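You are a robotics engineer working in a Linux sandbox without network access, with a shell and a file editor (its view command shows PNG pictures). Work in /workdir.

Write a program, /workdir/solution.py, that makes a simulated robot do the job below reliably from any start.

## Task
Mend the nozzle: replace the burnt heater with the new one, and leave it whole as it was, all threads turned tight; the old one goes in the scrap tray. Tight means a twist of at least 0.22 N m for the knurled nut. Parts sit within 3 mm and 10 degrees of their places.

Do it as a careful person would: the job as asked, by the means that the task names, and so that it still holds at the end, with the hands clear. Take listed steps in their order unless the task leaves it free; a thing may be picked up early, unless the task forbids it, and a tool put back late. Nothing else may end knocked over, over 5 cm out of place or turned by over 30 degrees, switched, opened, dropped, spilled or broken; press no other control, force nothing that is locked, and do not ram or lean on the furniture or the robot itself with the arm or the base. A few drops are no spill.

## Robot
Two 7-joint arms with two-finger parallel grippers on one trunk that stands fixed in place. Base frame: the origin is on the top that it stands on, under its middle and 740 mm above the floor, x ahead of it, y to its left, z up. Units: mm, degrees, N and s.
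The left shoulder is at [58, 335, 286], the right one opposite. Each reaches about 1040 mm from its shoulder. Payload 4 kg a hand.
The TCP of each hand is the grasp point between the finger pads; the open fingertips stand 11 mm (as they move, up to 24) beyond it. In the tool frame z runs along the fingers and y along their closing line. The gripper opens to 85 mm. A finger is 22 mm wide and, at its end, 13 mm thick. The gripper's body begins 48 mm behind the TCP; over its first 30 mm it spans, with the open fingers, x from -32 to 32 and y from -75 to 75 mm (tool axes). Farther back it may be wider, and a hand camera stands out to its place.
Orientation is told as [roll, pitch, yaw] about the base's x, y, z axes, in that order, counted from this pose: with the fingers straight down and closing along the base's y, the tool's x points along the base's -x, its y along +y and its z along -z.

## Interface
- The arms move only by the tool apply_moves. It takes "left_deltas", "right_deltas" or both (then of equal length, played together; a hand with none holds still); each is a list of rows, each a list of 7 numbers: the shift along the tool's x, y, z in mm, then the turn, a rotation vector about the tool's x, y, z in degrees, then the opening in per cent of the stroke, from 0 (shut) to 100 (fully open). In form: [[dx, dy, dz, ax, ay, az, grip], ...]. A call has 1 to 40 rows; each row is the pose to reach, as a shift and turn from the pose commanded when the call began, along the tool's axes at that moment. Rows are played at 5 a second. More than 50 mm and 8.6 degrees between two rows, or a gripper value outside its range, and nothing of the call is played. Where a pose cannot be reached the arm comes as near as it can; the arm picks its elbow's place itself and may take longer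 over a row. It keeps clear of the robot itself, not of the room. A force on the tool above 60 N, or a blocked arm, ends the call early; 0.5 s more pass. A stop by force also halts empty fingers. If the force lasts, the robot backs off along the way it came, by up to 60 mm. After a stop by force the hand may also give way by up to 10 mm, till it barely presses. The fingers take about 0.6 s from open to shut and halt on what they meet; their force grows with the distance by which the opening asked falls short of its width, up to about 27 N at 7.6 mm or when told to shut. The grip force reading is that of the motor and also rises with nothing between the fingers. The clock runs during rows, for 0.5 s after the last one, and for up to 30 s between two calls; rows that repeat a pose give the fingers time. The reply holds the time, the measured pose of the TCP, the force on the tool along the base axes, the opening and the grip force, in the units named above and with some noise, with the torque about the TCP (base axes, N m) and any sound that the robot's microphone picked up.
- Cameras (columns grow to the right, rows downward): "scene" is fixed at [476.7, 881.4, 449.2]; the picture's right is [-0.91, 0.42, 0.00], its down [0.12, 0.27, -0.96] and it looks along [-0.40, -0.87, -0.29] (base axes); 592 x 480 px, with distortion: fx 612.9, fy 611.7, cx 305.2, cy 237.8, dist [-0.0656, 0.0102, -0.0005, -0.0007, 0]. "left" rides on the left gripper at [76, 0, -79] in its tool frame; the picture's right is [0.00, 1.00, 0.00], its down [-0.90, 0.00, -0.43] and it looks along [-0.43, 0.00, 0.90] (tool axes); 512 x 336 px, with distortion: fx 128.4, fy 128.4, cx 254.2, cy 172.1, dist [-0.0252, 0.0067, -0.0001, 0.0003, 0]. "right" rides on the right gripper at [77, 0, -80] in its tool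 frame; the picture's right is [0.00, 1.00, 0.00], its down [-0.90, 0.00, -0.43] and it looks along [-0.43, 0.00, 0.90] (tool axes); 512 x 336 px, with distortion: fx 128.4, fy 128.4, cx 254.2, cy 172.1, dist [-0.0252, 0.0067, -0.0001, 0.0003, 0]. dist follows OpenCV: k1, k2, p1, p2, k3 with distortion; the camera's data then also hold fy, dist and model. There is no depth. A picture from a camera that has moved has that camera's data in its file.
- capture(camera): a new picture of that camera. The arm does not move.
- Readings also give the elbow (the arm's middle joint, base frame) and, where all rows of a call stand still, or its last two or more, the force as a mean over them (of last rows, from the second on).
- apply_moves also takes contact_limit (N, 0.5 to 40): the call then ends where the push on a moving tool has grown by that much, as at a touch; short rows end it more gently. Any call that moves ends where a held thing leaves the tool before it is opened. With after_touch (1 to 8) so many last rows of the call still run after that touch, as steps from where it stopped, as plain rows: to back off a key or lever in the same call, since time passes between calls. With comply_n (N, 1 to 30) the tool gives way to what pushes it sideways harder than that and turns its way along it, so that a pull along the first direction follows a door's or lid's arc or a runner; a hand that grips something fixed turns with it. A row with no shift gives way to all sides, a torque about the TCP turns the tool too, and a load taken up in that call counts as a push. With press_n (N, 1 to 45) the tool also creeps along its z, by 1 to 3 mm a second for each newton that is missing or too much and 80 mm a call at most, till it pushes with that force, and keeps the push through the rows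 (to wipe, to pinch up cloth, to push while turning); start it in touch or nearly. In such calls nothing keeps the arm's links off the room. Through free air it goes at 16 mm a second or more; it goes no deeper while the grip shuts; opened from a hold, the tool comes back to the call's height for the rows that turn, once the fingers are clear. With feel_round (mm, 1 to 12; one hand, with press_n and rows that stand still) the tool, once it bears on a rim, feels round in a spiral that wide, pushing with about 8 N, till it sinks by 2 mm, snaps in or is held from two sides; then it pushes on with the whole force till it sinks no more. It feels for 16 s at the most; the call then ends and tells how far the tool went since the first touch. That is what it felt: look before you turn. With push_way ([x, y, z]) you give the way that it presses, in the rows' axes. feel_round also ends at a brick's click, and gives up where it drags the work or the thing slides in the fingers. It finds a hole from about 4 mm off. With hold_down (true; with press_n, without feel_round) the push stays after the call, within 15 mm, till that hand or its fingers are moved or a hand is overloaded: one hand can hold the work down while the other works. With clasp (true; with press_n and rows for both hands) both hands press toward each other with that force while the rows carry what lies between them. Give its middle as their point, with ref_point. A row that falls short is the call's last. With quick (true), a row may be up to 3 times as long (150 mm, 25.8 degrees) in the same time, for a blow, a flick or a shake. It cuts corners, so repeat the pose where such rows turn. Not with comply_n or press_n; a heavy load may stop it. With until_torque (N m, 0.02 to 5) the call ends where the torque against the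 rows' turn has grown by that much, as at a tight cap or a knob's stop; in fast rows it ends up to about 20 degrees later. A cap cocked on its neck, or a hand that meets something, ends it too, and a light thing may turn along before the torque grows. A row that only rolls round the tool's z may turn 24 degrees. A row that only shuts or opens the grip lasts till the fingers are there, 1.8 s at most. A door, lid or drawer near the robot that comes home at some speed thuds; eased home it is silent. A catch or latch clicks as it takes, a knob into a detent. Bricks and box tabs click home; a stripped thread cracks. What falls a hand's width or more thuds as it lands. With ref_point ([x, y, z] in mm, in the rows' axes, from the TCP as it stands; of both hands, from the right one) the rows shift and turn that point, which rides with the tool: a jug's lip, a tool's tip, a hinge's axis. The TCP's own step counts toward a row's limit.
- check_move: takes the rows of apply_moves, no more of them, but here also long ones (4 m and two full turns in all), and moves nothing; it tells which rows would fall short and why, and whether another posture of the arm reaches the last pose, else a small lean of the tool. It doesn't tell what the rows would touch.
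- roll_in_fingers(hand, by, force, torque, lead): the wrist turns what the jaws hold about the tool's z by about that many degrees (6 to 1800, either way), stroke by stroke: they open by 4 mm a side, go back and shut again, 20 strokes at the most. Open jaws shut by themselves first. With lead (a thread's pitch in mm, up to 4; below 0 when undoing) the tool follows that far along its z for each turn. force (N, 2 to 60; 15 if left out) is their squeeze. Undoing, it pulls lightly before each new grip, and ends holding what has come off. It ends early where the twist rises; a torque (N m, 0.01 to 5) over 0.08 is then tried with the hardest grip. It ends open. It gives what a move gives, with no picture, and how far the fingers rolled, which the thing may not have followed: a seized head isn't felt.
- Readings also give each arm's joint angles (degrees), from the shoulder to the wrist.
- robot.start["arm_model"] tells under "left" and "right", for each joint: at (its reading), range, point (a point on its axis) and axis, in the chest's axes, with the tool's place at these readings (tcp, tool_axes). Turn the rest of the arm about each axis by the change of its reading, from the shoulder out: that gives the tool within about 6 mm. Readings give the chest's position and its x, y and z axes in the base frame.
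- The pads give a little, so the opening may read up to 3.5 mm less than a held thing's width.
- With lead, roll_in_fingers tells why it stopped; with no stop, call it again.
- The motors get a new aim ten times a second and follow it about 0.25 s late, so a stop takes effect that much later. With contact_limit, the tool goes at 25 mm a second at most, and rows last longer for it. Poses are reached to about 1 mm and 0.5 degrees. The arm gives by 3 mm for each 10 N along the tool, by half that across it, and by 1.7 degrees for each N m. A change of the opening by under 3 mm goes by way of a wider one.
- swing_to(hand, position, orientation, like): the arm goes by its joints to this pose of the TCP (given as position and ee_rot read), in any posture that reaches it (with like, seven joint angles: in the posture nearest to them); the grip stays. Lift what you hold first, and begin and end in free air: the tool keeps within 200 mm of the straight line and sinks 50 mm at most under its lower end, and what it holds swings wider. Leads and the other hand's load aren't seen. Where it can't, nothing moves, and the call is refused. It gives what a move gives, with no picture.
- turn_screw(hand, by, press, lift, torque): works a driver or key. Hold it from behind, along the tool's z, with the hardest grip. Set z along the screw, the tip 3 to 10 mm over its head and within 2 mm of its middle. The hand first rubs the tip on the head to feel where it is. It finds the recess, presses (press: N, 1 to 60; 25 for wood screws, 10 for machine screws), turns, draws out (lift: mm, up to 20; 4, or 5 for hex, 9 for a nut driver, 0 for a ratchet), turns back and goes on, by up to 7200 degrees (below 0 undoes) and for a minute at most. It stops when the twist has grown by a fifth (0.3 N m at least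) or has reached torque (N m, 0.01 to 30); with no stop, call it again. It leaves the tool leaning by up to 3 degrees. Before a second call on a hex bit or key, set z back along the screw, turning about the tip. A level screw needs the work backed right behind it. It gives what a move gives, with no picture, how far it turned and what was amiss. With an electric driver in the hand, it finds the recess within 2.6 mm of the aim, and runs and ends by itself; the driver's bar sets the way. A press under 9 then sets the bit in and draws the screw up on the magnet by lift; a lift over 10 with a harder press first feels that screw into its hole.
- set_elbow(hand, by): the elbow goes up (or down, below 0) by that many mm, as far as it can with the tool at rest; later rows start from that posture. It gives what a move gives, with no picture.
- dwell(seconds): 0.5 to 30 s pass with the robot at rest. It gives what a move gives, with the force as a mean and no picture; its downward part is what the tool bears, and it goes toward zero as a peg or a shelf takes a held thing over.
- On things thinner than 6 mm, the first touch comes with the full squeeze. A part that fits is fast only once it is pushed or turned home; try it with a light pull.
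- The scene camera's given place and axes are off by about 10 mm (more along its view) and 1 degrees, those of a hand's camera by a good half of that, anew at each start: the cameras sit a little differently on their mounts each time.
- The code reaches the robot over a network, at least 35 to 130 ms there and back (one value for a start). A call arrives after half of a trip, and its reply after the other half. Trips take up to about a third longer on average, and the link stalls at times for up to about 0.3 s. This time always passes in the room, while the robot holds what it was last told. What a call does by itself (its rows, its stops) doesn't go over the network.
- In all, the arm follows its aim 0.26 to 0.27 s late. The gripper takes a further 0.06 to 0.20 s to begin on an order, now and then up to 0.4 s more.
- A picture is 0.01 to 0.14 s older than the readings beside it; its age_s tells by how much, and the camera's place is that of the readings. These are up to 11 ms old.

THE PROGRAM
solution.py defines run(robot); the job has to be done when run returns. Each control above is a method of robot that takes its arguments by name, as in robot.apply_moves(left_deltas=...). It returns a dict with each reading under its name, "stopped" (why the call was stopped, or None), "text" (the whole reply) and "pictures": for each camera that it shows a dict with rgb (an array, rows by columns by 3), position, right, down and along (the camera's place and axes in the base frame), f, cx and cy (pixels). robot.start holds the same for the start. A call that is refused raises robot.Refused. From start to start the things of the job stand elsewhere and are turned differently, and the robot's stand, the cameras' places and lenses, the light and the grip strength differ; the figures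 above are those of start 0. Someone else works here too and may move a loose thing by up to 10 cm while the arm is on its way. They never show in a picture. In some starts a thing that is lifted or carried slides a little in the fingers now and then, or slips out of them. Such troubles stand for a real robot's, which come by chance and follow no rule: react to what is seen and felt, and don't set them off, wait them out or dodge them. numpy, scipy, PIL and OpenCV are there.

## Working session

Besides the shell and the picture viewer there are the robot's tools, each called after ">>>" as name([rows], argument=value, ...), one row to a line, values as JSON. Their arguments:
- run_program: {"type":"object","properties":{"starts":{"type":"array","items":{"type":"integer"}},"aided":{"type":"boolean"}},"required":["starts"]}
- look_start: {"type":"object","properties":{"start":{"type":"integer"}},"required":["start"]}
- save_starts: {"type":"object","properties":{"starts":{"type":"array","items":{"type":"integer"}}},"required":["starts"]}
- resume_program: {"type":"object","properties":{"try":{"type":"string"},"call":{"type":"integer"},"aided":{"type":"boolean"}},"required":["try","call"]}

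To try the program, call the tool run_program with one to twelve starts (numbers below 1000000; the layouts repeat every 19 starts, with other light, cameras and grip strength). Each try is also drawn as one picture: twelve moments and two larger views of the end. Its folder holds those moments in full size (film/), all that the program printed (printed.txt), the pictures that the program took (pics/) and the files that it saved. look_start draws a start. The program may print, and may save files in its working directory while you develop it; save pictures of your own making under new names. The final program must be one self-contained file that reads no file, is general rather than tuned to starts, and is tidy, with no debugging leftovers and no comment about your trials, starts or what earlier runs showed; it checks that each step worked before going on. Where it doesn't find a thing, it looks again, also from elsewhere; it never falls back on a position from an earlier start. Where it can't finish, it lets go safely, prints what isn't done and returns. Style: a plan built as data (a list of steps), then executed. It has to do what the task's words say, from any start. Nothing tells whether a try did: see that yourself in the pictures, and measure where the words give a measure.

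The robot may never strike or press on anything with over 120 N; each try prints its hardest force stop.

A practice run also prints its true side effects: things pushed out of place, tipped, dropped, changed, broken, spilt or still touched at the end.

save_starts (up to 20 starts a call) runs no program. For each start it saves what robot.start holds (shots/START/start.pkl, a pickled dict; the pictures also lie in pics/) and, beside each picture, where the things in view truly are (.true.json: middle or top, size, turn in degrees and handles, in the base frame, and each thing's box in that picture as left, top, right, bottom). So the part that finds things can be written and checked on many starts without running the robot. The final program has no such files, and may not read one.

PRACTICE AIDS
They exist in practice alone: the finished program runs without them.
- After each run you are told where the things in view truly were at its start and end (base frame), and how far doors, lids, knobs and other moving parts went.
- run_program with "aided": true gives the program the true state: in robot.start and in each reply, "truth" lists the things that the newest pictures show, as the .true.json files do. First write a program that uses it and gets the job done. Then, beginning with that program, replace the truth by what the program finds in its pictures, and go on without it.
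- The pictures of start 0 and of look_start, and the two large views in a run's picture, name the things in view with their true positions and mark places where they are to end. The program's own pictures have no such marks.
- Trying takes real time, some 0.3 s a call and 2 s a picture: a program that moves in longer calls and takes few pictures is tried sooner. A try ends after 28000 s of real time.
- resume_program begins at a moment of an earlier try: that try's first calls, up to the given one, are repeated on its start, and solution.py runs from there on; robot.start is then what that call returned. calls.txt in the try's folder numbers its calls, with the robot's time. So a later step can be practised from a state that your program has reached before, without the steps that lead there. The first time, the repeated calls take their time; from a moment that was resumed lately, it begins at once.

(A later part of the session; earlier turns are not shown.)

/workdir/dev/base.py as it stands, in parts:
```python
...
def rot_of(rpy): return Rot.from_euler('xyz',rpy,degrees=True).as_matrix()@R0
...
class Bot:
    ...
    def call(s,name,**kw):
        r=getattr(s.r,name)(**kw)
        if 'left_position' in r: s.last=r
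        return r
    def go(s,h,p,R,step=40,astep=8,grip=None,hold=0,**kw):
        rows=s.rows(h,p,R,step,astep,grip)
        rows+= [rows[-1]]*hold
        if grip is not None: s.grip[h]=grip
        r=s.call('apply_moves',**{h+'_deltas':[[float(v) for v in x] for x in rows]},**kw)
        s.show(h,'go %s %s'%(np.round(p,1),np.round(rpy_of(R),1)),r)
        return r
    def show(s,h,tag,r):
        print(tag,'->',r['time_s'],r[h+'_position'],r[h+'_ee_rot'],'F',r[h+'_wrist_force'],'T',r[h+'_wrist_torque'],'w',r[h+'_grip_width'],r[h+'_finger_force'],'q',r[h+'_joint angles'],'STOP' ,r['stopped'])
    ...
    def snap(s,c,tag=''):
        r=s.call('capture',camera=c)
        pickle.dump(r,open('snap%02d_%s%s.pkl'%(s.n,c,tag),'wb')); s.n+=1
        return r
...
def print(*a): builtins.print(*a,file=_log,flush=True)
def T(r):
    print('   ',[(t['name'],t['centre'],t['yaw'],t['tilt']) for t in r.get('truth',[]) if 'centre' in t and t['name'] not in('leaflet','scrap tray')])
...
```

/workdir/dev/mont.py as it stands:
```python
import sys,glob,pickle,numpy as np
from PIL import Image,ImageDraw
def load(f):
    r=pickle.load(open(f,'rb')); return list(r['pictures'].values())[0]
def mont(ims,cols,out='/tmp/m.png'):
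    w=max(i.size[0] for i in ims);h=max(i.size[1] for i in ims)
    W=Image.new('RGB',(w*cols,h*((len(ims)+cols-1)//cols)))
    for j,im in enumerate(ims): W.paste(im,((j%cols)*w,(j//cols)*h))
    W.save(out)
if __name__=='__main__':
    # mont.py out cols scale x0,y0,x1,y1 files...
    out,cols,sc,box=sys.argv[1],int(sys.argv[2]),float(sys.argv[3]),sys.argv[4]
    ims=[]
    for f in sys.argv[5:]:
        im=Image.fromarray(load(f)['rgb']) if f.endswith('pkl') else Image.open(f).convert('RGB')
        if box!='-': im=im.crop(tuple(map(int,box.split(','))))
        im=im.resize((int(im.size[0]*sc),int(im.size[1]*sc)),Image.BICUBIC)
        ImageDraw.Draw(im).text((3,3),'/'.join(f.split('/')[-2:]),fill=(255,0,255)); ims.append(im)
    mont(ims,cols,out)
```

```bash
cd /workdir; cat runs/005_start7/log.txt | cut -c1-330
```

```text
roll -> 57.0 [130.5, 99.5, 144.1] [1.0, -0.3, 90.1] F [0.1, 0.4, 0.0] T [0.0, -0.02, 0.01] w 54.8 0.1 q [41.3, 44.9, -64.3, 101.4, 44.3, 63.1, 149.6] STOP None
   + {'stopped': None, 'time_s': 57.0, 'fingers rolled': -360.0, 'strokes': 3}
    [('heater', [219.0, 216.0, 25.0], -99.0, 0), ('heat guard', [130.0, 100.0, 80.0], 90.0, 0), ('clamp ring', [130.0, 100.0, 115.0], 90.0, 0), ('knurled nut', [130.0, 100.0, 128.0], -180.0, 0), ('burnt heater', [142.0, 100.0, 75.0], 90.0, 0)]
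roll -> 93.8 [130.1, 99.8, 145.4] [0.0, 0.4, 90.2] F [-0.3, 0.0, -0.2] T [-0.03, 0.0, 0.0] w 54.8 0.0 q [41.6, 46.5, -66.6, 100.8, 46.7, 66.0, 147.1] STOP None
   + {'stopped': None, 'time_s': 93.8, 'fingers rolled': -360.0, 'strokes': 3}
    [('heater', [219.0, 216.0, 25.0], -99.0, 0), ('heat guard', [130.0, 100.0, 80.0], 90.0, 0), ('clamp ring', [130.0, 100.0, 115.0], 90.0, 0), ('knurled nut', [130.0, 100.0, 130.0], 180.0, 0), ('burnt heater', [142.0, 100.0, 75.0], 90.0, 0)]
roll -> 131.0 [129.9, 100.2, 147.0] [-0.4, 0.3, 90.3] F [0.6, 0.2, 0.2] T [0.03, -0.01, 0.0] w 54.8 0.0 q [41.6, 46.5, -67.1, 100.7, 47.1, 66.5, 146.8] STOP None
   + {'stopped': None, 'time_s': 131.0, 'fingers rolled': -360.0, 'strokes': 3}
    [('heater', [219.0, 216.0, 25.0], -99.0, 0), ('heat guard', [130.0, 100.0, 80.0], 90.0, 0), ('clamp ring', [130.0, 100.0, 115.0], 90.0, 0), ('knurled nut', [130.0, 100.0, 131.0], -180.0, 0), ('burnt heater', [142.0, 100.0, 75.0], 90.0, 0)]
roll -> 168.9 [129.9, 99.9, 148.9] [-0.5, -0.1, 90.1] F [-0.3, 0.8, 0.6] T [-0.03, 0.02, 0.02] w 54.8 0.0 q [41.2, 46.2, -67.5, 101.0, 47.3, 66.3, 146.3] STOP None
   + {'stopped': None, 'time_s': 168.9, 'fingers rolled': -360.0, 'strokes': 3}
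    [('heater', [219.0, 216.0, 25.0], -99.0, 0), ('heat guard', [130.0, 100.0, 80.0], 90.0, 0), ('clamp ring', [130.0, 100.0, 115.0], 90.0, 0), ('knurled nut', [130.0, 100.0, 132.0], 180.0, 0), ('burnt heater', [142.0, 100.0, 75.0], 90.0, 0)]
roll -> 224.8 [129.6, 99.9, 152.8] [0.0, -0.3, 28.9] F [0.7, 0.7, 0.6] T [-0.01, 0.02, -0.02] w 54.8 0.0 q [46.7, 38.3, -53.6, 101.0, 35.8, 59.3, 95.3] STOP None
   + {'stopped': None, 'time_s': 224.8, 'fingers rolled': -360.0, 'strokes': 6}
    [('heater', [219.0, 216.0, 25.0], -99.0, 0), ('heat guard', [130.0, 100.0, 80.0], 90.0, 0), ('clamp ring', [130.0, 100.0, 115.0], 90.0, 0), ('knurled nut', [130.0, 100.0, 133.0], -178.0, 0), ('burnt heater', [142.0, 100.0, 75.0], 90.0, 0)]
roll -> 267.2 [130.4, 99.4, 153.4] [0.2, -0.1, -30.7] F [-0.2, 0.9, 0.8] T [0.0, 0.01, 0.03] w 54.8 0.1 q [55.0, 32.5, -38.1, 101.2, 24.2, 54.5, 46.3] STOP it turns too hard, or the strokes slip, at about 0.92 N m
   + {'stopped': 'it turns too hard, or the strokes slip, at about 0.92 N m', 'time_s': 267.2, 'fingers rolled': -102.0, 'strokes': 6}
    [('heater', [219.0, 216.0, 25.0], -99.0, 0), ('heat guard', [130.0, 100.0, 80.0], 90.0, 0), ('clamp ring', [130.0, 100.0, 115.0], 90.0, 0), ('knurled nut', [130.0, 100.0, 132.0], 179.0, 0), ('burnt heater', [142.0, 100.0, 75.0], 90.0, 0)]
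roll -> 313.3 [131.3, 99.1, 154.5] [0.1, 0.3, -30.6] F [0.5, 0.0, -0.7] T [-0.03, 0.02, 0.0] w 54.8 0.0 q [54.4, 32.5, -38.4, 101.2, 23.9, 54.6, 46.9] STOP it turns too hard, or the strokes slip, at about 0.94 N m
   + {'stopped': 'it turns too hard, or the strokes slip, at about 0.94 N m', 'time_s': 313.3, 'fingers rolled': -162.0, 'strokes': 6}
    [('heater', [219.0, 216.0, 25.0], -99.0, 0), ('heat guard', [130.0, 100.0, 80.0], 90.0, 0), ('clamp ring', [130.0, 100.0, 115.0], 90.0, 0), ('knurled nut', [130.0, 100.0, 132.0], 177.0, 0), ('burnt heater', [142.0, 100.0, 75.0], 90.0, 0)]
roll -> 384.2 [129.6, 100.3, 157.4] [0.2, 0.5, -34.0] F [-0.3, 0.2, 0.4] T [0.01, 0.01, -0.03] w 55.6 0.0 q [54.9, 32.0, -37.8, 101.0, 23.0, 54.6, 44.1] STOP it turns too hard, or the strokes slip, at about 0.91 N m
   + {'stopped': 'it turns too hard, or the strokes slip, at about 0.91 N m', 'time_s': 384.2, 'fingers rolled': -333.0, 'strokes': 9}
    [('heater', [219.0, 216.0, 25.0], -99.0, 0), ('heat guard', [130.0, 100.0, 80.0], 90.0, 0), ('clamp ring', [130.0, 100.0, 115.0], 90.0, 0), ('knurled nut', [130.0, 100.0, 133.0], -178.0, 0), ('burnt heater', [142.0, 100.0, 75.0], 90.0, 0)]
    [('heater', [219.0, 216.0, 25.0], -99.0, 0), ('heat guard', [130.0, 100.0, 80.0], 90.0, 0), ('clamp ring', [130.0, 100.0, 115.0], 90.0, 0), ('knurled nut', [130.0, 100.0, 133.0], -178.0, 0), ('burnt heater', [142.0, 100.0, 75.0], 90.0, 0)]
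```

```bash
cd /workdir; R=runs/005_start7; ls $R $R/film; python3 dev/mont.py /tmp/m.png 1 5 196,120,316,240 $R/snap*right.pkl; python3 dev/mont.py /tmp/n.png 2 5 260,190,380,340 $R/snap01_scene.pkl runs/004_start7/snap07_scene.pkl; python3 -c "
from PIL import Image
a=Image.open('/tmp/m.png');b=Image.open('/tmp/n.png');W=Image.new('RGB',(1800,750));W.paste(a,(0,0));W.paste(b,(600,0));W.save('/tmp/m.png')"
```

```text
runs/005_start7:
calls.txt
film
film.png
log.txt
pics
printed.txt
snap00_right.pkl
snap01_scene.pkl
solution.py

runs/005_start7/film:
00_0s.png
01_5s.png
02_19s.png
03_19s.png
04_57s.png
05_94s.png
06_169s.png
07_225s.png
08_267s.png
09_313s.png
10_384s.png
11_384s.png
```

View /tmp/m.png

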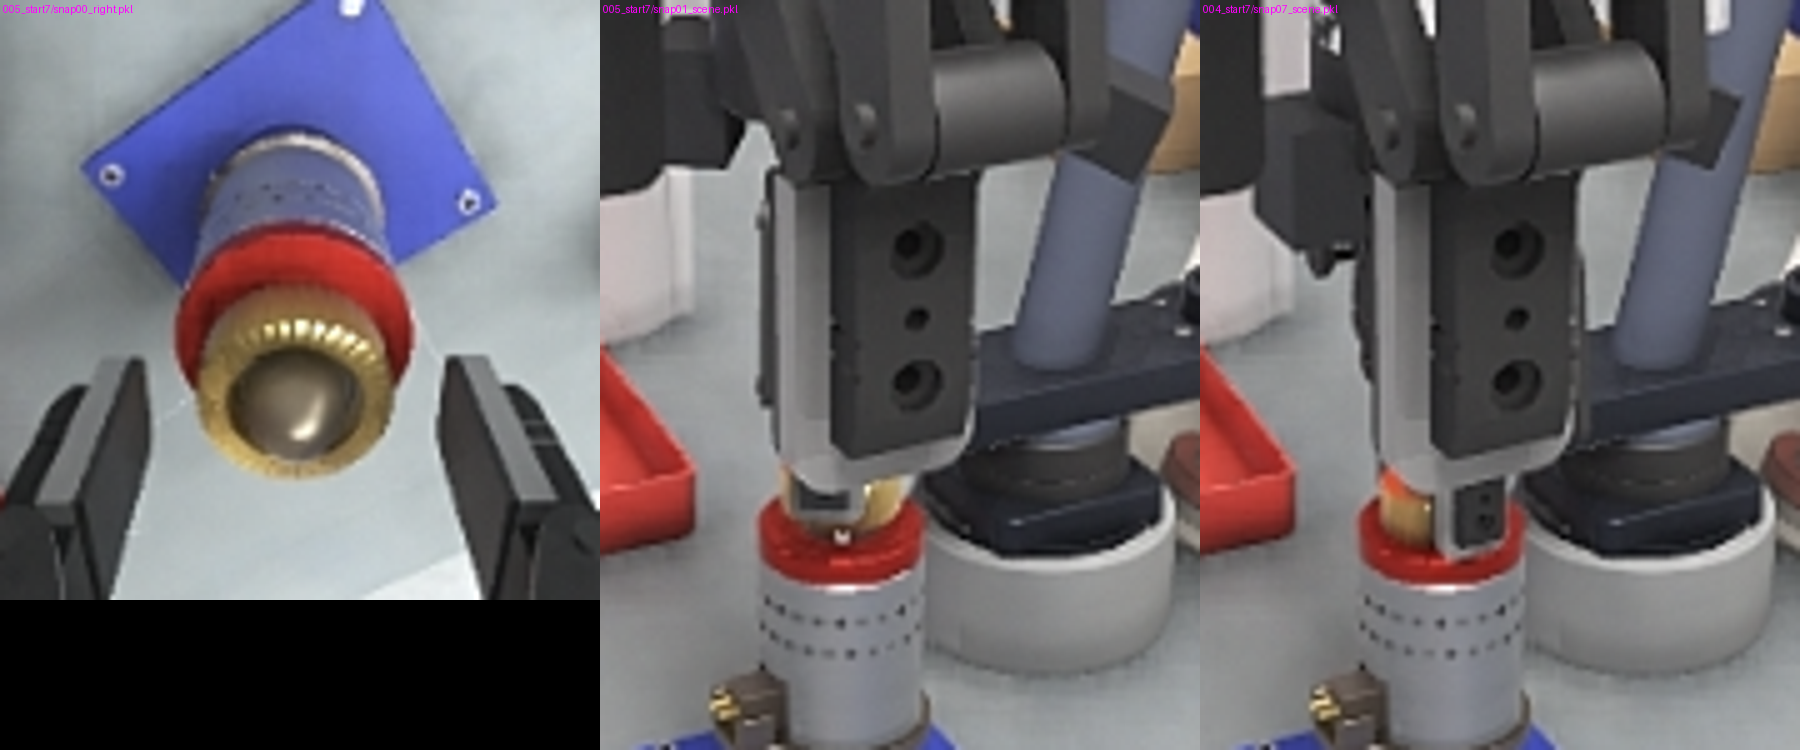

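```bash
cd /workdir; tail -11 runs/005_start7/calls.txt; cat > dev/e4.py <<'EOF'
def run(robot):
    b=Bot(robot); h='right'; D=rot_of([0,0,0]); b.grip[h]=65
    def mv(tag,rows,**kw):
        r=b.call('apply_moves',right_deltas=[[float(v) for v in x] for x in rows],**kw); b.show(h,tag,r); print('      mean',r.get('right_mean force'),[ (t['centre'],t['yaw'],t['tilt']) for t in r['truth'] if t['name']=='knurled nut']); return r
    Z=[0]*6
    for k in range(3): mv('null',[Z+[65]]*2)
    for k in range(4): mv('x+.5',[[.5,0,0,0,0,0,65]]*3)
    for k in range(4): mv('x-.5',[[-.5,0,0,0,0,0,65]]*3)
    for k in range(9):
        mv('back',[[0,0,0,0,0,15*i,60] for i in range(1,7)])
        mv('shut',[Z+[0]]*4)
        mv('turn',[[0,0,-1.5*15*i/360,0,0,-15*i,0] for i in range(1,7)],until_torque=0.3)
        r=mv('pull',[[0,0,-1,0,0,0,0],[0,0,-2,0,0,0,0]]+[[0,0,-3,0,0,0,0]]*3)
        if abs(r['right_mean force'][2])<2: break
        mv('unpull',[[0,0,3,0,0,0,0]]*2+[[0,0,3,0,0,0,60]]*2)
    b.snap(h)
    mv('up',[[0,0,-2*i,0,0,0,0] for i in range(1,20)],contact_limit=8)
    b.snap(h)
EOF
cat dev/base.py dev/e4.py > solution.py
```

```text
18 19.4 s capture
19 57.0 s roll_in_fingers
20 93.8 s roll_in_fingers
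21 131.0 s roll_in_fingers
22 168.9 s roll_in_fingers
23 224.8 s roll_in_fingers
24 267.2 s roll_in_fingers
25 313.3 s roll_in_fingers
26 384.2 s roll_in_fingers
27 384.3 s capture
28 384.4 s capture
```

>>> resume_program(try="runs/005_start7", call=21, aided=true)

```text
start 7: the program ran to its end; ended at 181 s after 33 calls; force stops 0; side effects: nz nut is still touched; picture: runs/006_start7/film.png
truly, at the start (base frame, mm): heater middle [219.0, 216.0, 25.0], turned -99.0 degrees; heat guard middle [130.0, 100.0, 80.0], turned 90.0 degrees; clamp ring middle [130.0, 100.0, 115.0], turned 90.0 degrees; knurled nut middle [130.0, 100.0, 126.0], turned 90.0 degrees; burnt heater middle [142.0, 100.0, 75.0], turned 90.0 degrees; scrap tray top [150.0, -180.0, 4.0], turned 87.0 degrees
truly, at the end (base frame, mm): heater middle [219.0, 216.0, 25.0], turned -99.0 degrees; heat guard middle [130.0, 100.0, 80.0], turned 90.0 degrees; clamp ring middle [130.0, 100.0, 115.0], turned 90.0 degrees; knurled nut middle [131.0, 99.0, 174.0], turned 179.0 degrees; burnt heater middle [142.0, 100.0, 75.0], turned 90.0 degrees; scrap tray top [150.0, -180.0, 4.0], turned 87.0 degrees; scrap tray middle [150.0, -180.0, 15.0], turned 87.0 degrees; leaflet middle [-196.0, 120.0, 133.0], turned 101.0 degrees
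```

```bash
cd /workdir; cat runs/006_start7/log.txt | sed 's/ q \[[^]]*\]//' | paste - - | tr -s ' ' | cut -c1-260
```

```text
null -> 132.3 [129.9, 99.5, 146.9] [-0.3, 0.0, 90.1] F [0.1, 0.4, 0.0] T [0.0, -0.02, 0.01] w 54.8 0.1 STOP None	 mean [-0.01, 0.19, -0.23] [([130.0, 100.0, 131.0], 180.0, 0)]
null -> 133.4 [129.9, 99.5, 146.9] [-0.3, 0.0, 90.1] F [0.8, 0.1, -0.5] T [-0.03, 0.0, -0.01] w 54.8 0.0 STOP None	 mean [0.1, 0.09, 0.14] [([130.0, 100.0, 131.0], 180.0, 0)]
null -> 134.4 [129.9, 99.5, 146.9] [-0.3, 0.0, 90.1] F [0.4, -0.4, -0.2] T [0.01, -0.02, -0.02] w 54.8 0.1 STOP None	 mean [0.19, -0.15, -0.09] [([130.0, 100.0, 131.0], 180.0, 0)]
x+.5 -> 135.6 [129.9, 99.5, 146.9] [-0.3, 0.0, 90.1] F [0.2, 1.2, 0.1] T [0.0, -0.01, 0.05] w 54.8 0.0 STOP None	 mean [0.17, 0.3, -0.07] [([130.0, 100.0, 131.0], 180.0, 0)]
x+.5 -> 136.8 [129.9, 99.5, 146.9] [-0.3, 0.0, 90.1] F [-0.5, -0.2, 0.4] T [0.02, -0.01, 0.02] w 54.8 0.0 STOP None	 mean [-0.23, -0.1, 0.32] [([130.0, 100.0, 131.0], 180.0, 0)]
x+.5 -> 138.0 [129.6, 98.3, 146.7] [-0.3, 0.0, 90.1] F [0.1, 0.1, 1.4] T [0.0, -0.02, 0.03] w 54.8 0.1 STOP None	 mean [-0.11, -0.28, 0.01] [([130.0, 100.0, 131.0], 180.0, 0)]
x+.5 -> 139.2 [129.6, 98.3, 146.7] [-0.3, 0.0, 90.1] F [-0.3, 0.1, 1.6] T [-0.01, 0.0, -0.01] w 54.8 0.1 STOP None	 mean [0.12, -0.05, -0.14] [([130.0, 100.0, 131.0], 180.0, 0)]
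x-.5 -> 140.4 [129.6, 98.3, 146.7] [-0.3, 0.0, 90.1] F [0.9, 0.8, -0.7] T [0.01, 0.03, 0.03] w 54.8 0.1 STOP None	 mean [0.32, 0.2, 0.01] [([130.0, 100.0, 131.0], 180.0, 0)]
x-.5 -> 141.6 [130.8, 99.2, 146.8] [-0.3, 0.0, 90.1] F [0.0, 0.8, 0.1] T [0.0, -0.03, -0.02] w 54.8 0.1 STOP None	 mean [0.07, -0.07, 0.22] [([130.0, 100.0, 131.0], 180.0, 0)]
x-.5 -> 142.8 [130.0, 99.5, 147.0] [-0.3, 0.0, 90.1] F [-0.9, -0.2, 0.6] T [0.0, -0.01, -0.01] w 54.8 0.0 STOP None	 mean [0.21, -0.12, 0.15] [([130.0, 100.0, 131.0], 180.0, 0)]
x-.5 -> 144.0 [130.4, 100.3, 146.7] [-0.3, 0.0, 90.1] F [-0.5, -0.3, -0.1] T [0.01, 0.0, -0.01] w 54.8 0.1 STOP None	 mean [-0.21, 0.09, 0.16] [([130.0, 100.0, 131.0], 180.0, 0)]
back -> 145.9 [130.2, 100.3, 146.8] [0.1, -0.3, -0.2] F [0.0, 0.0, -0.4] T [-0.02, -0.02, -0.01] w 50.4 0.1 STOP None	 mean None [([130.0, 100.0, 131.0], 180.0, 0)]
shut -> 147.5 [130.1, 99.9, 146.7] [0.0, -0.3, 0.1] F [0.3, -1.4, 0.3] T [0.03, -0.02, -0.04] w 36.9 42.0 STOP None	 mean [-0.16, -0.18, -0.03] [([130.0, 100.0, 131.0], 180.0, 0)]
turn -> 149.3 [130.1, 99.9, 147.1] [-0.2, -0.2, 90.2] F [-1.0, -2.1, -0.2] T [-0.05, 0.07, 0.01] w 36.9 42.5 STOP None	 mean None [([130.0, 100.0, 132.0], -90.0, 0)]
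pull -> 150.9 [130.1, 99.9, 147.2] [-0.2, -0.2, 90.0] F [-0.6, 1.7, -9.3] T [0.03, 0.02, 0.06] w 36.9 42.6 STOP None	 mean [-0.99, 1.23, -8.8] [([130.0, 100.0, 132.0], -91.0, 0)]
unpull -> 152.5 [130.0, 100.1, 147.4] [-0.2, -0.2, 90.0] F [-0.8, -0.5, 0.0] T [0.0, 0.03, 0.01] w 50.8 0.1 STOP None	 mean [0.14, -0.4, -0.53] [([130.0, 100.0, 132.0], -91.0, 0)]
back -> 154.3 [129.9, 100.3, 148.3] [0.0, -0.3, 0.0] F [1.0, 0.2, 0.6] T [0.01, -0.03, 0.01] w 50.8 0.0 STOP None	 mean None [([130.0, 100.0, 132.0], -91.0, 0)]
shut -> 155.9 [130.1, 100.2, 147.5] [0.0, -0.3, 0.2] F [-0.3, -0.3, -0.7] T [-0.02, -0.01, 0.01] w 36.7 42.6 STOP None	 mean [-0.13, -0.23, 0.27] [([130.0, 100.0, 132.0], -91.0, 0)]
turn -> 157.7 [130.0, 100.3, 148.0] [-0.2, -0.3, 90.3] F [-3.1, 0.2, 0.0] T [0.0, 0.28, -0.04] w 36.7 42.4 STOP None	 mean None [([130.0, 100.0, 132.0], 0.0, 0)]
pull -> 159.3 [130.0, 100.3, 148.0] [-0.2, -0.3, 90.3] F [-2.9, 3.7, -7.2] T [0.04, 0.15, -0.01] w 36.7 42.4 STOP None	 mean [-2.91, 3.67, -7.24] [([130.0, 100.0, 132.0], 0.0, 0)]
unpull -> 160.9 [130.0, 100.3, 148.0] [-0.3, -0.3, 90.3] F [-0.4, 1.1, -0.2] T [-0.02, 0.0, -0.03] w 50.5 0.1 STOP None	 mean [-0.22, -0.27, -0.59] [([130.0, 100.0, 132.0], 0.0, 0)]
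back -> 162.7 [129.9, 100.4, 148.0] [-0.1, -0.1, 0.2] F [0.2, -0.3, 1.1] T [-0.02, 0.0, 0.06] w 50.5 0.1 STOP None	 mean None [([130.0, 100.0, 132.0], 0.0, 0)]
shut -> 164.5 [130.4, 100.0, 147.9] [-0.1, -0.1, 0.1] F [0.6, -0.4, -0.5] T [0.01, -0.02, 0.01] w 36.8 42.4 STOP None	 mean [-0.22, -0.23, -0.06] [([130.0, 100.0, 132.0], 0.0, 0)]
turn -> 166.3 [129.9, 100.4, 148.3] [-0.2, -0.3, 90.1] F [-1.0, -0.4, 0.2] T [-0.07, -0.03, -0.02] w 36.8 42.4 STOP None	 mean None [([130.0, 100.0, 132.0], 90.0, 0)]
pull -> 167.9 [129.8, 100.4, 148.3] [-0.2, -0.3, 90.2] F [0.7, 3.3, -6.5] T [-0.01, -0.01, 0.01] w 36.8 42.3 STOP None	 mean [-0.24, 3.91, -7.37] [([130.0, 100.0, 132.0], 90.0, 0)]
unpull -> 169.5 [129.4, 99.4, 149.4] [-0.3, -0.3, 90.2] F [-0.1, 0.0, -0.1] T [-0.01, 0.0, 0.01] w 50.7 0.0 STOP None	 mean [0.05, 0.78, -0.78] [([130.0, 100.0, 132.0], 90.0, 0)]
back -> 171.4 [129.8, 99.7, 149.1] [0.2, -0.3, 0.0] F [-0.6, -0.5, -0.1] T [0.02, -0.05, 0.04] w 50.7 0.1 STOP None	 mean None [([130.0, 100.0, 132.0], 90.0, 0)]
shut -> 173.0 [130.8, 99.9, 148.7] [0.1, -0.2, 0.1] F [-0.2, -0.6, 0.2] T [-0.04, -0.03, -0.01] w 36.9 42.9 STOP None	 mean [0.21, 0.36, -0.09] [([130.0, 100.0, 132.0], 90.0, 0)]
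turn -> 174.8 [130.4, 100.3, 149.0] [-0.2, -0.3, 90.0] F [-1.3, 1.3, -0.8] T [0.03, 0.04, 0.02] w 36.9 43.1 STOP None	 mean None [([130.0, 100.0, 133.0], 180.0, 0)]
pull -> 176.4 [130.2, 100.0, 152.1] [-0.3, -0.2, 89.8] F [-0.2, 0.1, -1.1] T [-0.02, 0.0, 0.06] w 36.9 42.2 STOP None	 mean [-0.4, 0.45, -0.95] [([130.0, 100.0, 135.0], 179.0, 0)]
up -> 181.0 [130.3, 99.5, 189.9] [-0.3, -0.3, 89.8] F [-0.3, 0.3, -1.0] T [-0.02, 0.01, -0.04] w 36.9 42.7 STOP None	 mean None [([131.0, 99.0, 174.0], 179.0, 0)]
```

```bash
cd /workdir; tail -2 runs/006_start7/calls.txt; cat > dev/e5.py <<'EOF'
def run(robot):
    b=Bot(robot); h='right'; D=rot_of([0,0,0]); b.grip[h]=0
    def G(p,R=D,**k):
        r=b.go(h,p,R,**k); T(r); return r
    def put(x,y,z,op):
        G([130,100,235],hold=1); G([x,y,235],hold=1); G([x,y,z+12],hold=2); b.snap(h,'held')
        r=G([x,y,z-8],step=2,contact_limit=5)
        G(r[h+'_position'],grip=op,hold=3)
        G([x,y,110],hold=1); b.snap(h,'parked'); G([x,y,235])
        G([190,100,200],hold=2); b.snap(h,'post')
    def take(z,op):
        G([130,100,200],hold=2,grip=op); G([130,100,z+15],hold=2); G([130,100,z],step=3,hold=2,contact_limit=6)
        G([130,100,z],grip=0,hold=4); b.snap(h,'grip')
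        G([130,100,z+10],step=2,hold=2,contact_limit=15)
        G([130,100,235],step=8,hold=1); b.snap(h,'lifted'); b.snap('scene','lifted')
    b.go('left',[330,560,440],D)
    G([130,100,235]); put(240,10,23,65)
    take(132,80); put(245,-70,22,80)
    take(115,80); put(235,95,65,80)
    take(108,70); put(150,-180,62,70)
    G([130,100,200],hold=2,grip=100); b.snap(h,'post'); G([130,100,170],hold=2); b.snap(h,'post')
    G([130,100,170],rot_of([0,0,90]),hold=2); b.snap(h,'post');G([130,40,170],rot_of([0,0,90]),hold=2); b.snap(h,'post'); b.snap('scene')
EOF
cat dev/base.py dev/e5.py > solution.py
```

```text
53 181.0 s apply_moves
54 181.0 s capture
```

>>> resume_program(try="runs/006_start7", call=54, aided=true)

```text
start 7: the program crashed; ended at 267 s after 67 calls; force stops 0; side effects: nz burnt is still touched; picture: runs/007_start7/film.png
truly, at the start (base frame, mm): heater middle [219.0, 216.0, 25.0], turned -99.0 degrees; heat guard middle [130.0, 100.0, 80.0], turned 90.0 degrees; clamp ring middle [130.0, 100.0, 115.0], turned 90.0 degrees; knurled nut middle [130.0, 100.0, 126.0], turned 90.0 degrees; burnt heater middle [142.0, 100.0, 75.0], turned 90.0 degrees; scrap tray top [150.0, -180.0, 4.0], turned 87.0 degrees
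truly, at the end (base frame, mm): heater middle [219.0, 216.0, 25.0], turned -99.0 degrees; heat guard middle [234.0, 95.0, 30.0], turned 90.0 degrees; clamp ring middle [245.0, -70.0, 5.0], turned 90.0 degrees; knurled nut middle [239.0, 9.0, 8.0], turned 90.0 degrees; burnt heater middle [163.0, -179.0, 101.0], turned 90.0 degrees; scrap tray top [150.0, -180.0, 4.0], turned 87.0 degrees; scrap tray middle [150.0, -180.0, 15.0], turned 87.0 degrees
Traceback (most recent call last):
  File "solution.py", line 62, in run
    take(108,70); put(150,-180,62,70)
                  ~~~^^^^^^^^^^^^^^^^
  File "solution.py", line 49, in put
    r=G([x,y,z-8],step=2,contact_limit=5)
  File "solution.py", line 46, in G
    r=b.go(h,p,R,**k); T(r); return r
  File "solution.py", line 24, in go
    r=s.call('apply_moves',**{h+'_deltas':[[float(v) for v in x] for x in rows]},**kw)
  File "solution.py", line 17, in call
    r=getattr(s.r,name)(**kw)
Refused: the rows must be a list of 1 to 40 entries
```

```bash
cd /workdir; cat runs/007_start7/log.txt | grep '^go' | sed 's/ q \[[^]]*\]//; s/\[0. 0. 0.\] //; s/ T \[[^]]*\]//' | tr -s ' ' | awk '/STOP [^N]/ || /w (3|4|5)[0-9.]* [1-9]/' | cut -c1-200; ls runs/007_start7
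```

```text
go [130 100 235] -> 185.1 [129.5, 100.2, 235.6] [-0.1, -0.2, 0.1] F [0.3, 0.6, -0.8] w 36.8 42.7 STOP None
go [130 100 235] -> 186.1 [130.7, 99.6, 234.2] [0.2, 0.3, -0.3] F [0.9, 0.4, 0.2] w 36.8 43.5 STOP None
go [240 10 235] -> 187.7 [240.1, 9.4, 233.6] [0.2, 0.0, 0.2] F [-0.2, 0.5, -1.2] w 36.8 42.6 STOP None
go [240 10 35] -> 189.7 [241.2, 10.4, 34.5] [0.0, -0.4, 0.2] F [0.1, 1.4, -0.9] w 36.8 42.9 STOP None
go [240 10 15] -> 192.0 [240.2, 9.5, 23.9] [0.2, 0.1, -0.4] F [-0.6, -0.1, 0.2] w 36.8 42.4 STOP stopped in row 8 (right hand): the force on the tool changed by as much as was asked; the commanded pos
go [130 100 132] -> 204.4 [130.3, 100.6, 133.1] [0.2, 0.0, 0.0] F [0.4, -0.9, 3.0] w 52.2 42.3 STOP None
go [130 100 142] -> 206.5 [130.0, 99.6, 141.2] [0.0, 0.1, 0.0] F [-0.1, 0.2, -0.3] w 52.2 42.7 STOP None
go [130 100 235] -> 209.7 [130.0, 101.1, 235.9] [-0.4, -0.2, 0.1] F [0.1, 0.1, 0.2] w 52.2 42.4 STOP None
go [130 100 235] -> 210.9 [129.9, 100.1, 235.4] [0.2, 0.1, 0.1] F [0.5, -0.4, -1.2] w 52.2 42.0 STOP None
go [245 -70 235] -> 212.9 [246.3, -70.7, 234.3] [-0.1, 0.1, 0.1] F [-0.2, 0.1, -0.8] w 52.2 43.6 STOP None
go [245 -70 34] -> 215.1 [244.5, -71.3, 33.1] [0.0, 0.1, -0.3] F [-0.7, 0.1, -0.9] w 52.2 42.4 STOP None
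go [245 -70 14] -> 217.3 [244.7, -70.2, 23.2] [0.1, 0.1, 0.0] F [-0.4, -0.5, 1.0] w 52.2 42.6 STOP stopped in row 8 (right hand): the force on the tool changed by as much as was asked; the commanded p
go [130 100 115] -> 230.8 [130.7, 100.2, 115.4] [0.0, -0.1, -0.2] F [0.7, 0.5, -0.8] w 52.1 42.8 STOP None
go [130 100 125] -> 232.9 [129.5, 100.0, 124.3] [-0.1, -0.1, 0.3] F [-0.4, 0.7, -1.3] w 52.1 42.6 STOP None
go [130 100 235] -> 236.5 [131.7, 99.4, 235.1] [0.1, 0.1, 0.1] F [-0.7, -0.8, -2.0] w 52.1 42.6 STOP None
go [130 100 235] -> 237.7 [129.9, 100.1, 234.2] [0.1, 0.1, 0.1] F [-1.3, 0.6, -1.0] w 52.1 41.9 STOP None
go [235 95 235] -> 239.1 [234.8, 93.5, 236.4] [0.0, -0.1, -0.4] F [-0.1, 0.9, -0.9] w 52.1 42.4 STOP None
go [235 95 77] -> 240.9 [234.3, 96.9, 76.7] [0.1, -0.2, -0.1] F [-0.3, 0.9, -1.5] w 52.1 42.8 STOP None
go [235 95 57] -> 243.2 [234.9, 94.5, 65.3] [-0.1, 0.2, 0.5] F [0.0, 0.5, -0.1] w 52.1 42.5 STOP stopped in row 8 (right hand): the force on the tool changed by as much as was asked; the commanded pos
go [130 100 108] -> 255.4 [130.6, 100.1, 108.5] [-0.3, 0.2, 0.0] F [-0.1, -0.2, -0.2] w 40.9 42.4 STOP None
go [130 100 118] -> 257.5 [129.8, 100.3, 118.4] [0.1, 0.0, 0.0] F [0.1, -0.1, -1.0] w 40.9 42.4 STOP None
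go [130 100 235] -> 261.3 [130.4, 99.2, 234.7] [0.1, 0.0, 0.0] F [-0.1, -0.3, -1.7] w 40.9 42.3 STOP None
go [130 100 235] -> 262.4 [130.4, 99.2, 235.1] [0.1, 0.0, 0.0] F [-0.2, -0.6, -1.7] w 40.9 42.3 STOP None
go [ 150 -180 235] -> 264.9 [148.8, -178.0, 236.5] [-0.2, -0.3, 0.0] F [0.6, -0.2, -0.8] w 40.9 42.5 STOP None
go [ 150 -180 74] -> 266.6 [150.8, -179.3, 134.1] [0.0, -0.2, 0.0] F [0.6, 0.0, -1.0] w 40.9 42.4 STOP None
calls.txt
film
film.png
log.txt
pics
printed.txt
snap00_rightheld.pkl
snap01_rightparked.pkl
snap02_rightpost.pkl
snap03_rightgrip.pkl
snap04_rightlifted.pkl
snap05_scenelifted.pkl
snap06_rightheld.pkl
snap07_rightparked.pkl
snap08_rightpost.pkl
snap09_rightgrip.pkl
snap10_rightlifted.pkl
snap11_scenelifted.pkl
snap12_rightheld.pkl
snap13_rightparked.pkl
snap14_rightpost.pkl
snap15_rightgrip.pkl
snap16_rightlifted.pkl
snap17_scenelifted.pkl
snap18_rightheld.pkl
solution.py
```

```bash
cd /workdir; R=runs/007_start7; grep -m1 'force on the tool changed' $R/log.txt | cut -c150-; python3 dev/mont.py /tmp/m.png 4 3.2 186,90,326,250 $R/snap00*.pkl $R/snap03*.pkl $R/snap04*.pkl $R/snap08*.pkl $R/snap09*.pkl $R/snap10*.pkl $R/snap14*.pkl $R/snap16*.pkl; python3 dev/mont.py /tmp/n.png 3 4 230,130,380,390 $R/snap05*.pkl $R/snap11*.pkl $R/snap17*.pkl
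```

```text
, 117.6, 43.1, 31.8, 76.9] STOP stopped in row 8 (right hand): the force on the tool changed by as much as was asked; the commanded pose now lies on the row's line, as far along as the tool got
```

View /tmp/m.png

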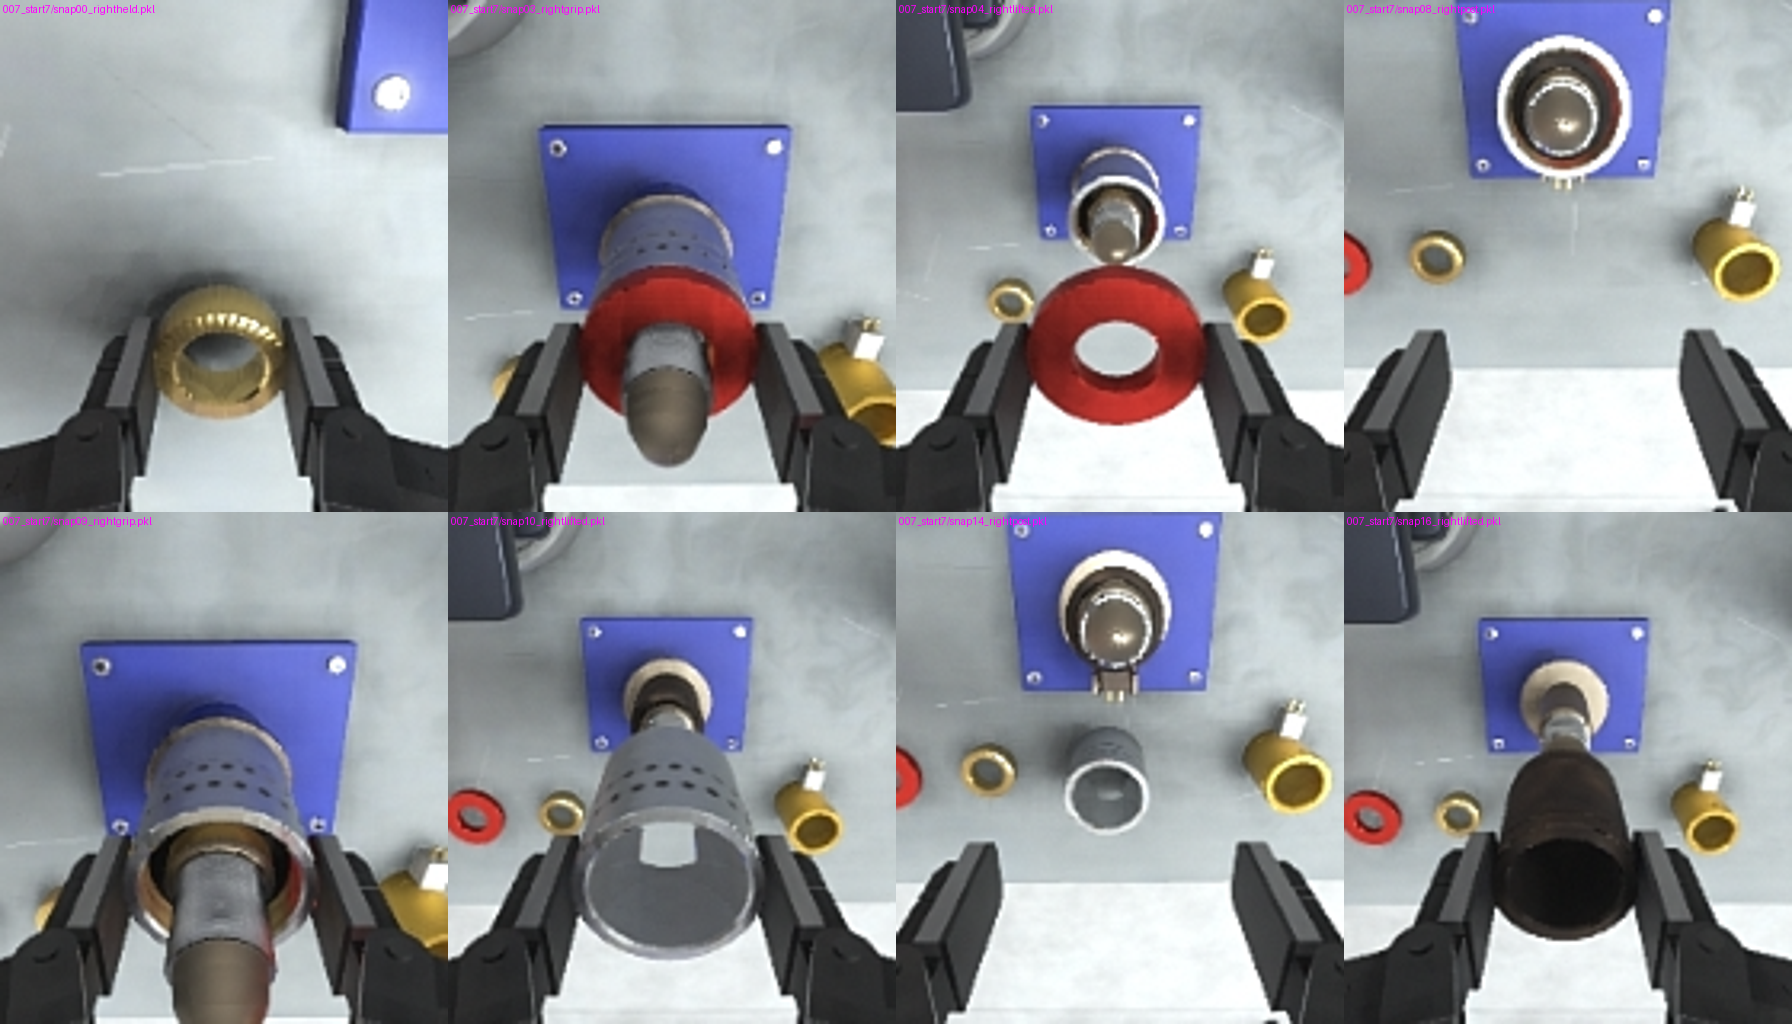

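View /tmp/n.png

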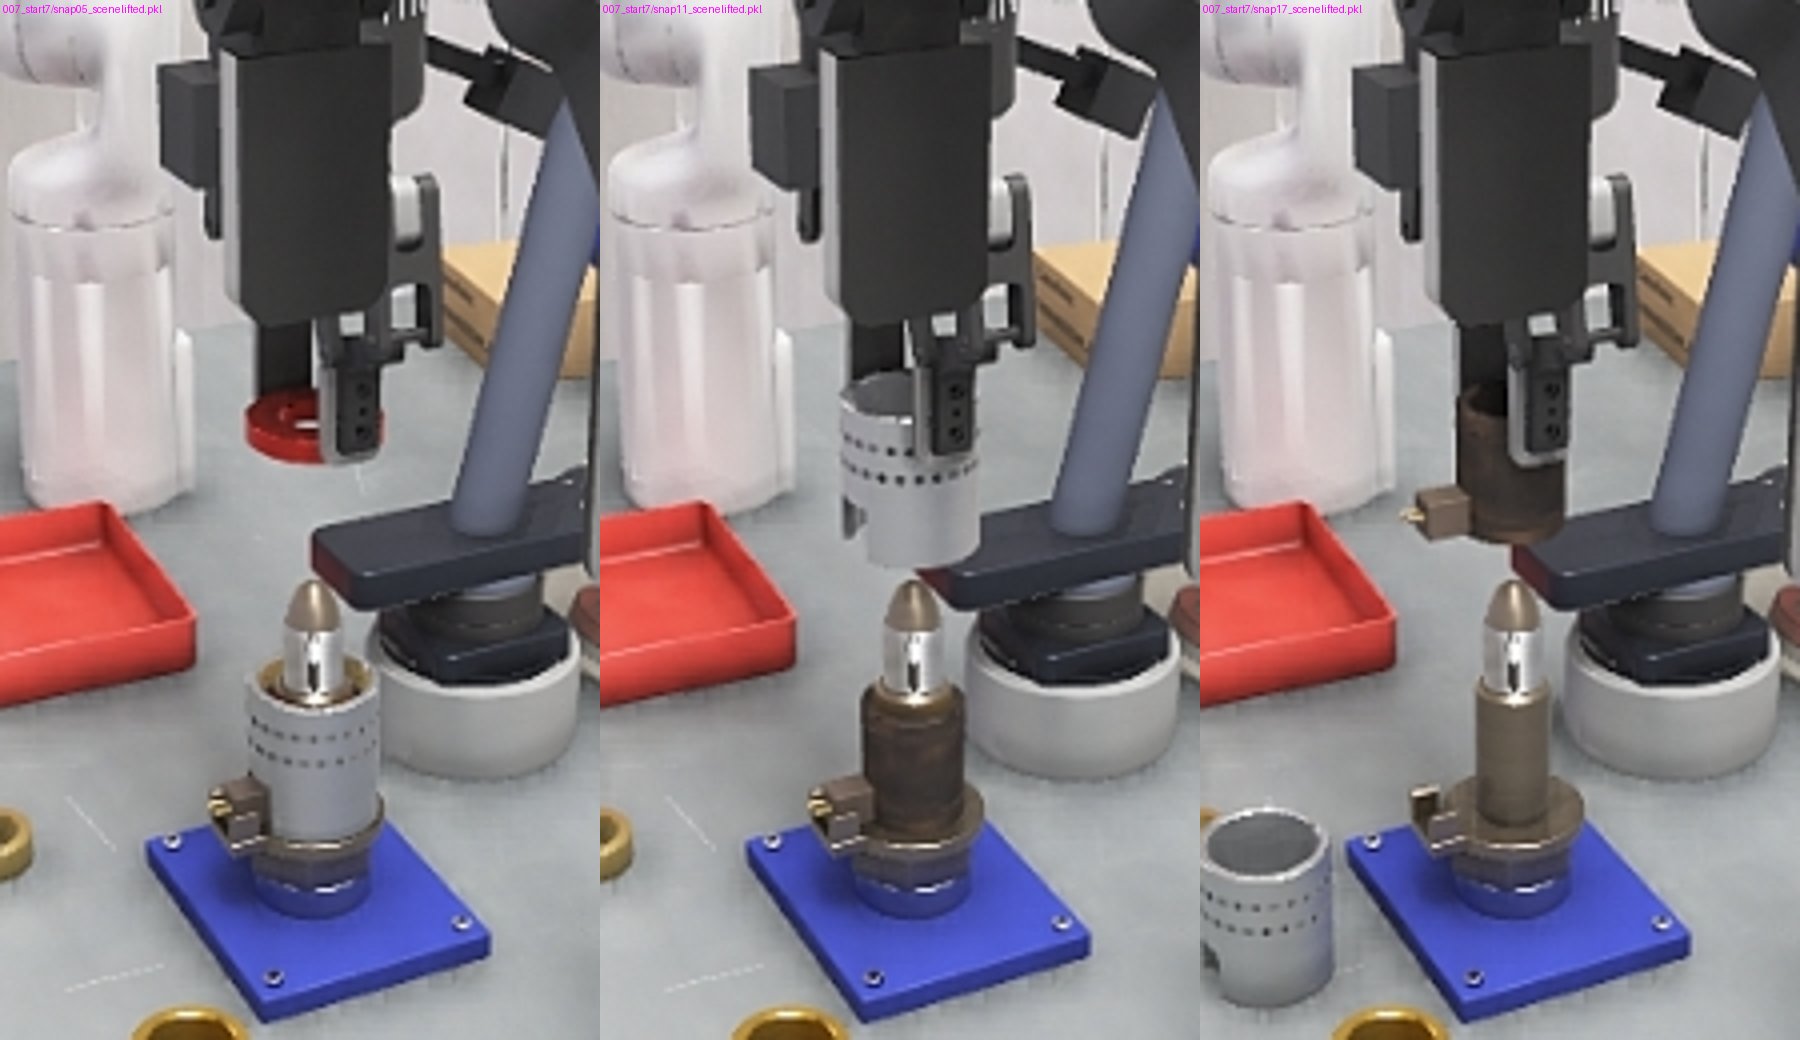

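```bash
cd /workdir
cat > dev/cam.py <<'EOF'
import numpy as np,cv2,pickle
def proj(p,P):
    P=np.atleast_2d(P).astype(float)
    X=(P-p['position'])@np.array([p['right'],p['down'],p['along']]).T
    x,y=X[:,0]/X[:,2],X[:,1]/X[:,2]; k1,k2,p1,p2,k3=p['dist']; r2=x*x+y*y
    d=1+k1*r2+k2*r2*r2+k3*r2**3
    return np.c_[p['f']*(x*d+2*p1*x*y+p2*(r2+2*x*x))+p['cx'],p['fy']*(y*d+p1*(r2+2*y*y)+2*p2*x*y)+p['cy']]
def ray(p,uv):
    K=np.array([[p['f'],0,p['cx']],[0,p['fy'],p['cy']],[0,0,1]])
    n=cv2.undistortPoints(np.array(uv,float).reshape(-1,1,2),K,np.array(p['dist'])).reshape(-1,2)
    d=np.c_[n,np.ones(len(n))]@np.array([p['right'],p['down'],p['along']]); return d/np.linalg.norm(d,axis=1,keepdims=True)
def onz(p,uv,z):
    d=ray(p,uv); return p['position']+d*((z-p['position'][2])/d[:,2])[:,None]
def start(i): return pickle.load(open(f'/workdir/shots/{i}/start.pkl','rb'))
EOF
python3 - <<'EOF'
import sys; sys.path.insert(0,'dev')
from cam import *
import json
def ony(p,uv,y=0):
    d=ray(p,uv); return (p['position']+d*((y-p['position'][1])/d[:,1])[:,None]).round(0)
# pole centre line pixels picked from the contact sheets
for i,pts in {7:[(352,250),(408,5)],6:[(163,258),(105,5)],0:[(338,245),(388,5)],10:[(214,245),(168,5)],14:[(267,305),(329,20)],5:[(330,285),(372,5)],12:[(174,268),(124,5)],13:[(208,265),(150,80)]}.items():
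    print(i,ony(start(i)['pictures']['scene'],pts).tolist())
s=set()
for i in range(19):
    for c in ['scene','left','right']:
        for t in json.load(open(f'shots/{i}/pics/000_{c}.true.json'))['things']: s.add((t['name'],tuple(t['size'])))
        if t['name']=='resin remover can': print(i,t['centre'])
    p=start(i)['pictures']; print(i,[(p[c]['f'],p[c]['cx'],p[c]['cy'],p[c]['rgb'].shape[1]) for c in ('left','right')]) if i<6 else 0
print(s)
EOF
```

```text
7 [[1.0, 0.0, 117.0], [-89.0, 0.0, 538.0]]
6 [[-39.0, 0.0, 108.0], [-104.0, 0.0, 532.0]]
0 [[9.0, 0.0, 132.0], [-75.0, 0.0, 522.0]]
10 [[8.0, 0.0, 138.0], [-148.0, 0.0, 767.0]]
14 [[-3.0, 0.0, 116.0], [-152.0, 0.0, 726.0]]
5 [[-16.0, 0.0, 120.0], [-128.0, 0.0, 725.0]]
12 [[10.0, 0.0, 121.0], [-77.0, 0.0, 532.0]]
13 [[11.0, 0.0, 129.0], [-63.0, 0.0, 427.0]]
0 [(128.4, 254.2, 172.1, 512), (128.4, 254.2, 172.1, 512)]
1 [(128.4, 254.2, 172.1, 512), (128.4, 254.2, 172.1, 512)]
2 [(128.4, 254.2, 172.1, 512), (128.4, 254.2, 172.1, 512)]
3 [595.0, 130.0, 91.0]
3 [595.0, 130.0, 91.0]
3 [595.0, 130.0, 91.0]
3 [(128.4, 254.2, 172.1, 512), (128.4, 254.2, 172.1, 512)]
4 [(128.4, 254.2, 172.1, 512), (128.4, 254.2, 172.1, 512)]
5 [595.0, 230.0, 91.0]
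5 [595.0, 230.0, 91.0]
5 [595.0, 230.0, 91.0]
5 [(128.4, 254.2, 172.1, 512), (128.4, 254.2, 172.1, 512)]
9 [595.0, 630.0, 91.0]
9 [595.0, 630.0, 91.0]
9 [595.0, 630.0, 91.0]
14 [595.0, 130.0, 91.0]
14 [595.0, 130.0, 91.0]
14 [595.0, 130.0, 91.0]
{('clamp ring', (52.0, 52.0, 9.0)), ('heat guard', (52.0, 52.0, 60.0)), ('scrap tray', (142.0, 112.0)), ('leaflet', (420.0, 193.0, 265.0)), ('burnt heater', (41.0, 64.0, 50.0)), ('heater', (41.0, 64.0, 50.0)), ('resin remover can', (52.0, 52.0, 182.0)), ('knurled nut', (37.0, 37.0, 15.0)), ('scrap tray', (150.0, 120.0, 30.0))}
```

```bash
cd /workdir; grep -n capture runs/007_start7/calls.txt | tail -4; cat > dev/e6.py <<'EOF'
def run(robot):
    b=Bot(robot); h='right'; D=rot_of([0,0,0]); b.grip[h]=0
    def S(tag,r,name='burnt heater'):
        builtins.print(tag,r[h+'_position'],r[h+'_ee_rot'],'F',r.get(h+'_mean force',r[h+'_wrist_force']),'T',r[h+'_wrist_torque'],(r['stopped'] or '')[:60],[(t['centre'],t['yaw'],t['tilt']) for t in r['truth'] if t['name']==name],file=out,flush=True)
    out=open('out.txt','w')
    def fine(p,R=D):
        for k in range(5):
            r=b.go(h,p,R,hold=1)
            if np.linalg.norm(np.array(r[h+'_position'])[:2]-p[:2])<.5: break
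        return r
    # fork play
    fine(np.array([130.6,100.1,190]))
    S('seat',b.go(h,[130.6,100.1,104],D,step=4,contact_limit=8))
    b.go(h,[130.6,100.1,111],D,hold=1)
    for a in (2,4,6,8,0,-2,-4,-6,-8,0):
        S('yaw %d'%a,b.go(h,[130.6,100.1,111],rot_of([0,0,a]),hold=3))
    b.go(h,[130.6,100.1,125],D,hold=1)
    for k in range(2):
      for dx,dy in [(1.5,0),(3,0),(0,0),(0,1.5),(0,3),(0,0)][3*k:3*k+3]:
        S('push %s %s'%(dx,dy),b.go(h,[130.6+dx,100.1+dy,125],D,hold=3))
    for kw in ({},{'comply_n':2}):
      for dx,dy in [(1.5,0),(0,1.5),(3,0),(0,3)]:
        b.go(h,[130.6,100.1,190],D,step=10)
        S('above %s %s %s'%(dx,dy,kw),fine(np.array([130.6+dx,100.1+dy,180])))
        S('   down',b.go(h,[130.6+dx,100.1+dy,104],D,step=4,contact_limit=12,hold=2,**kw))
EOF
cat dev/base.py dev/e6.py > solution.py
```

```text
112:112 255.4 s capture
115:115 261.3 s capture
116:116 261.4 s capture
120:120 266.7 s capture
```

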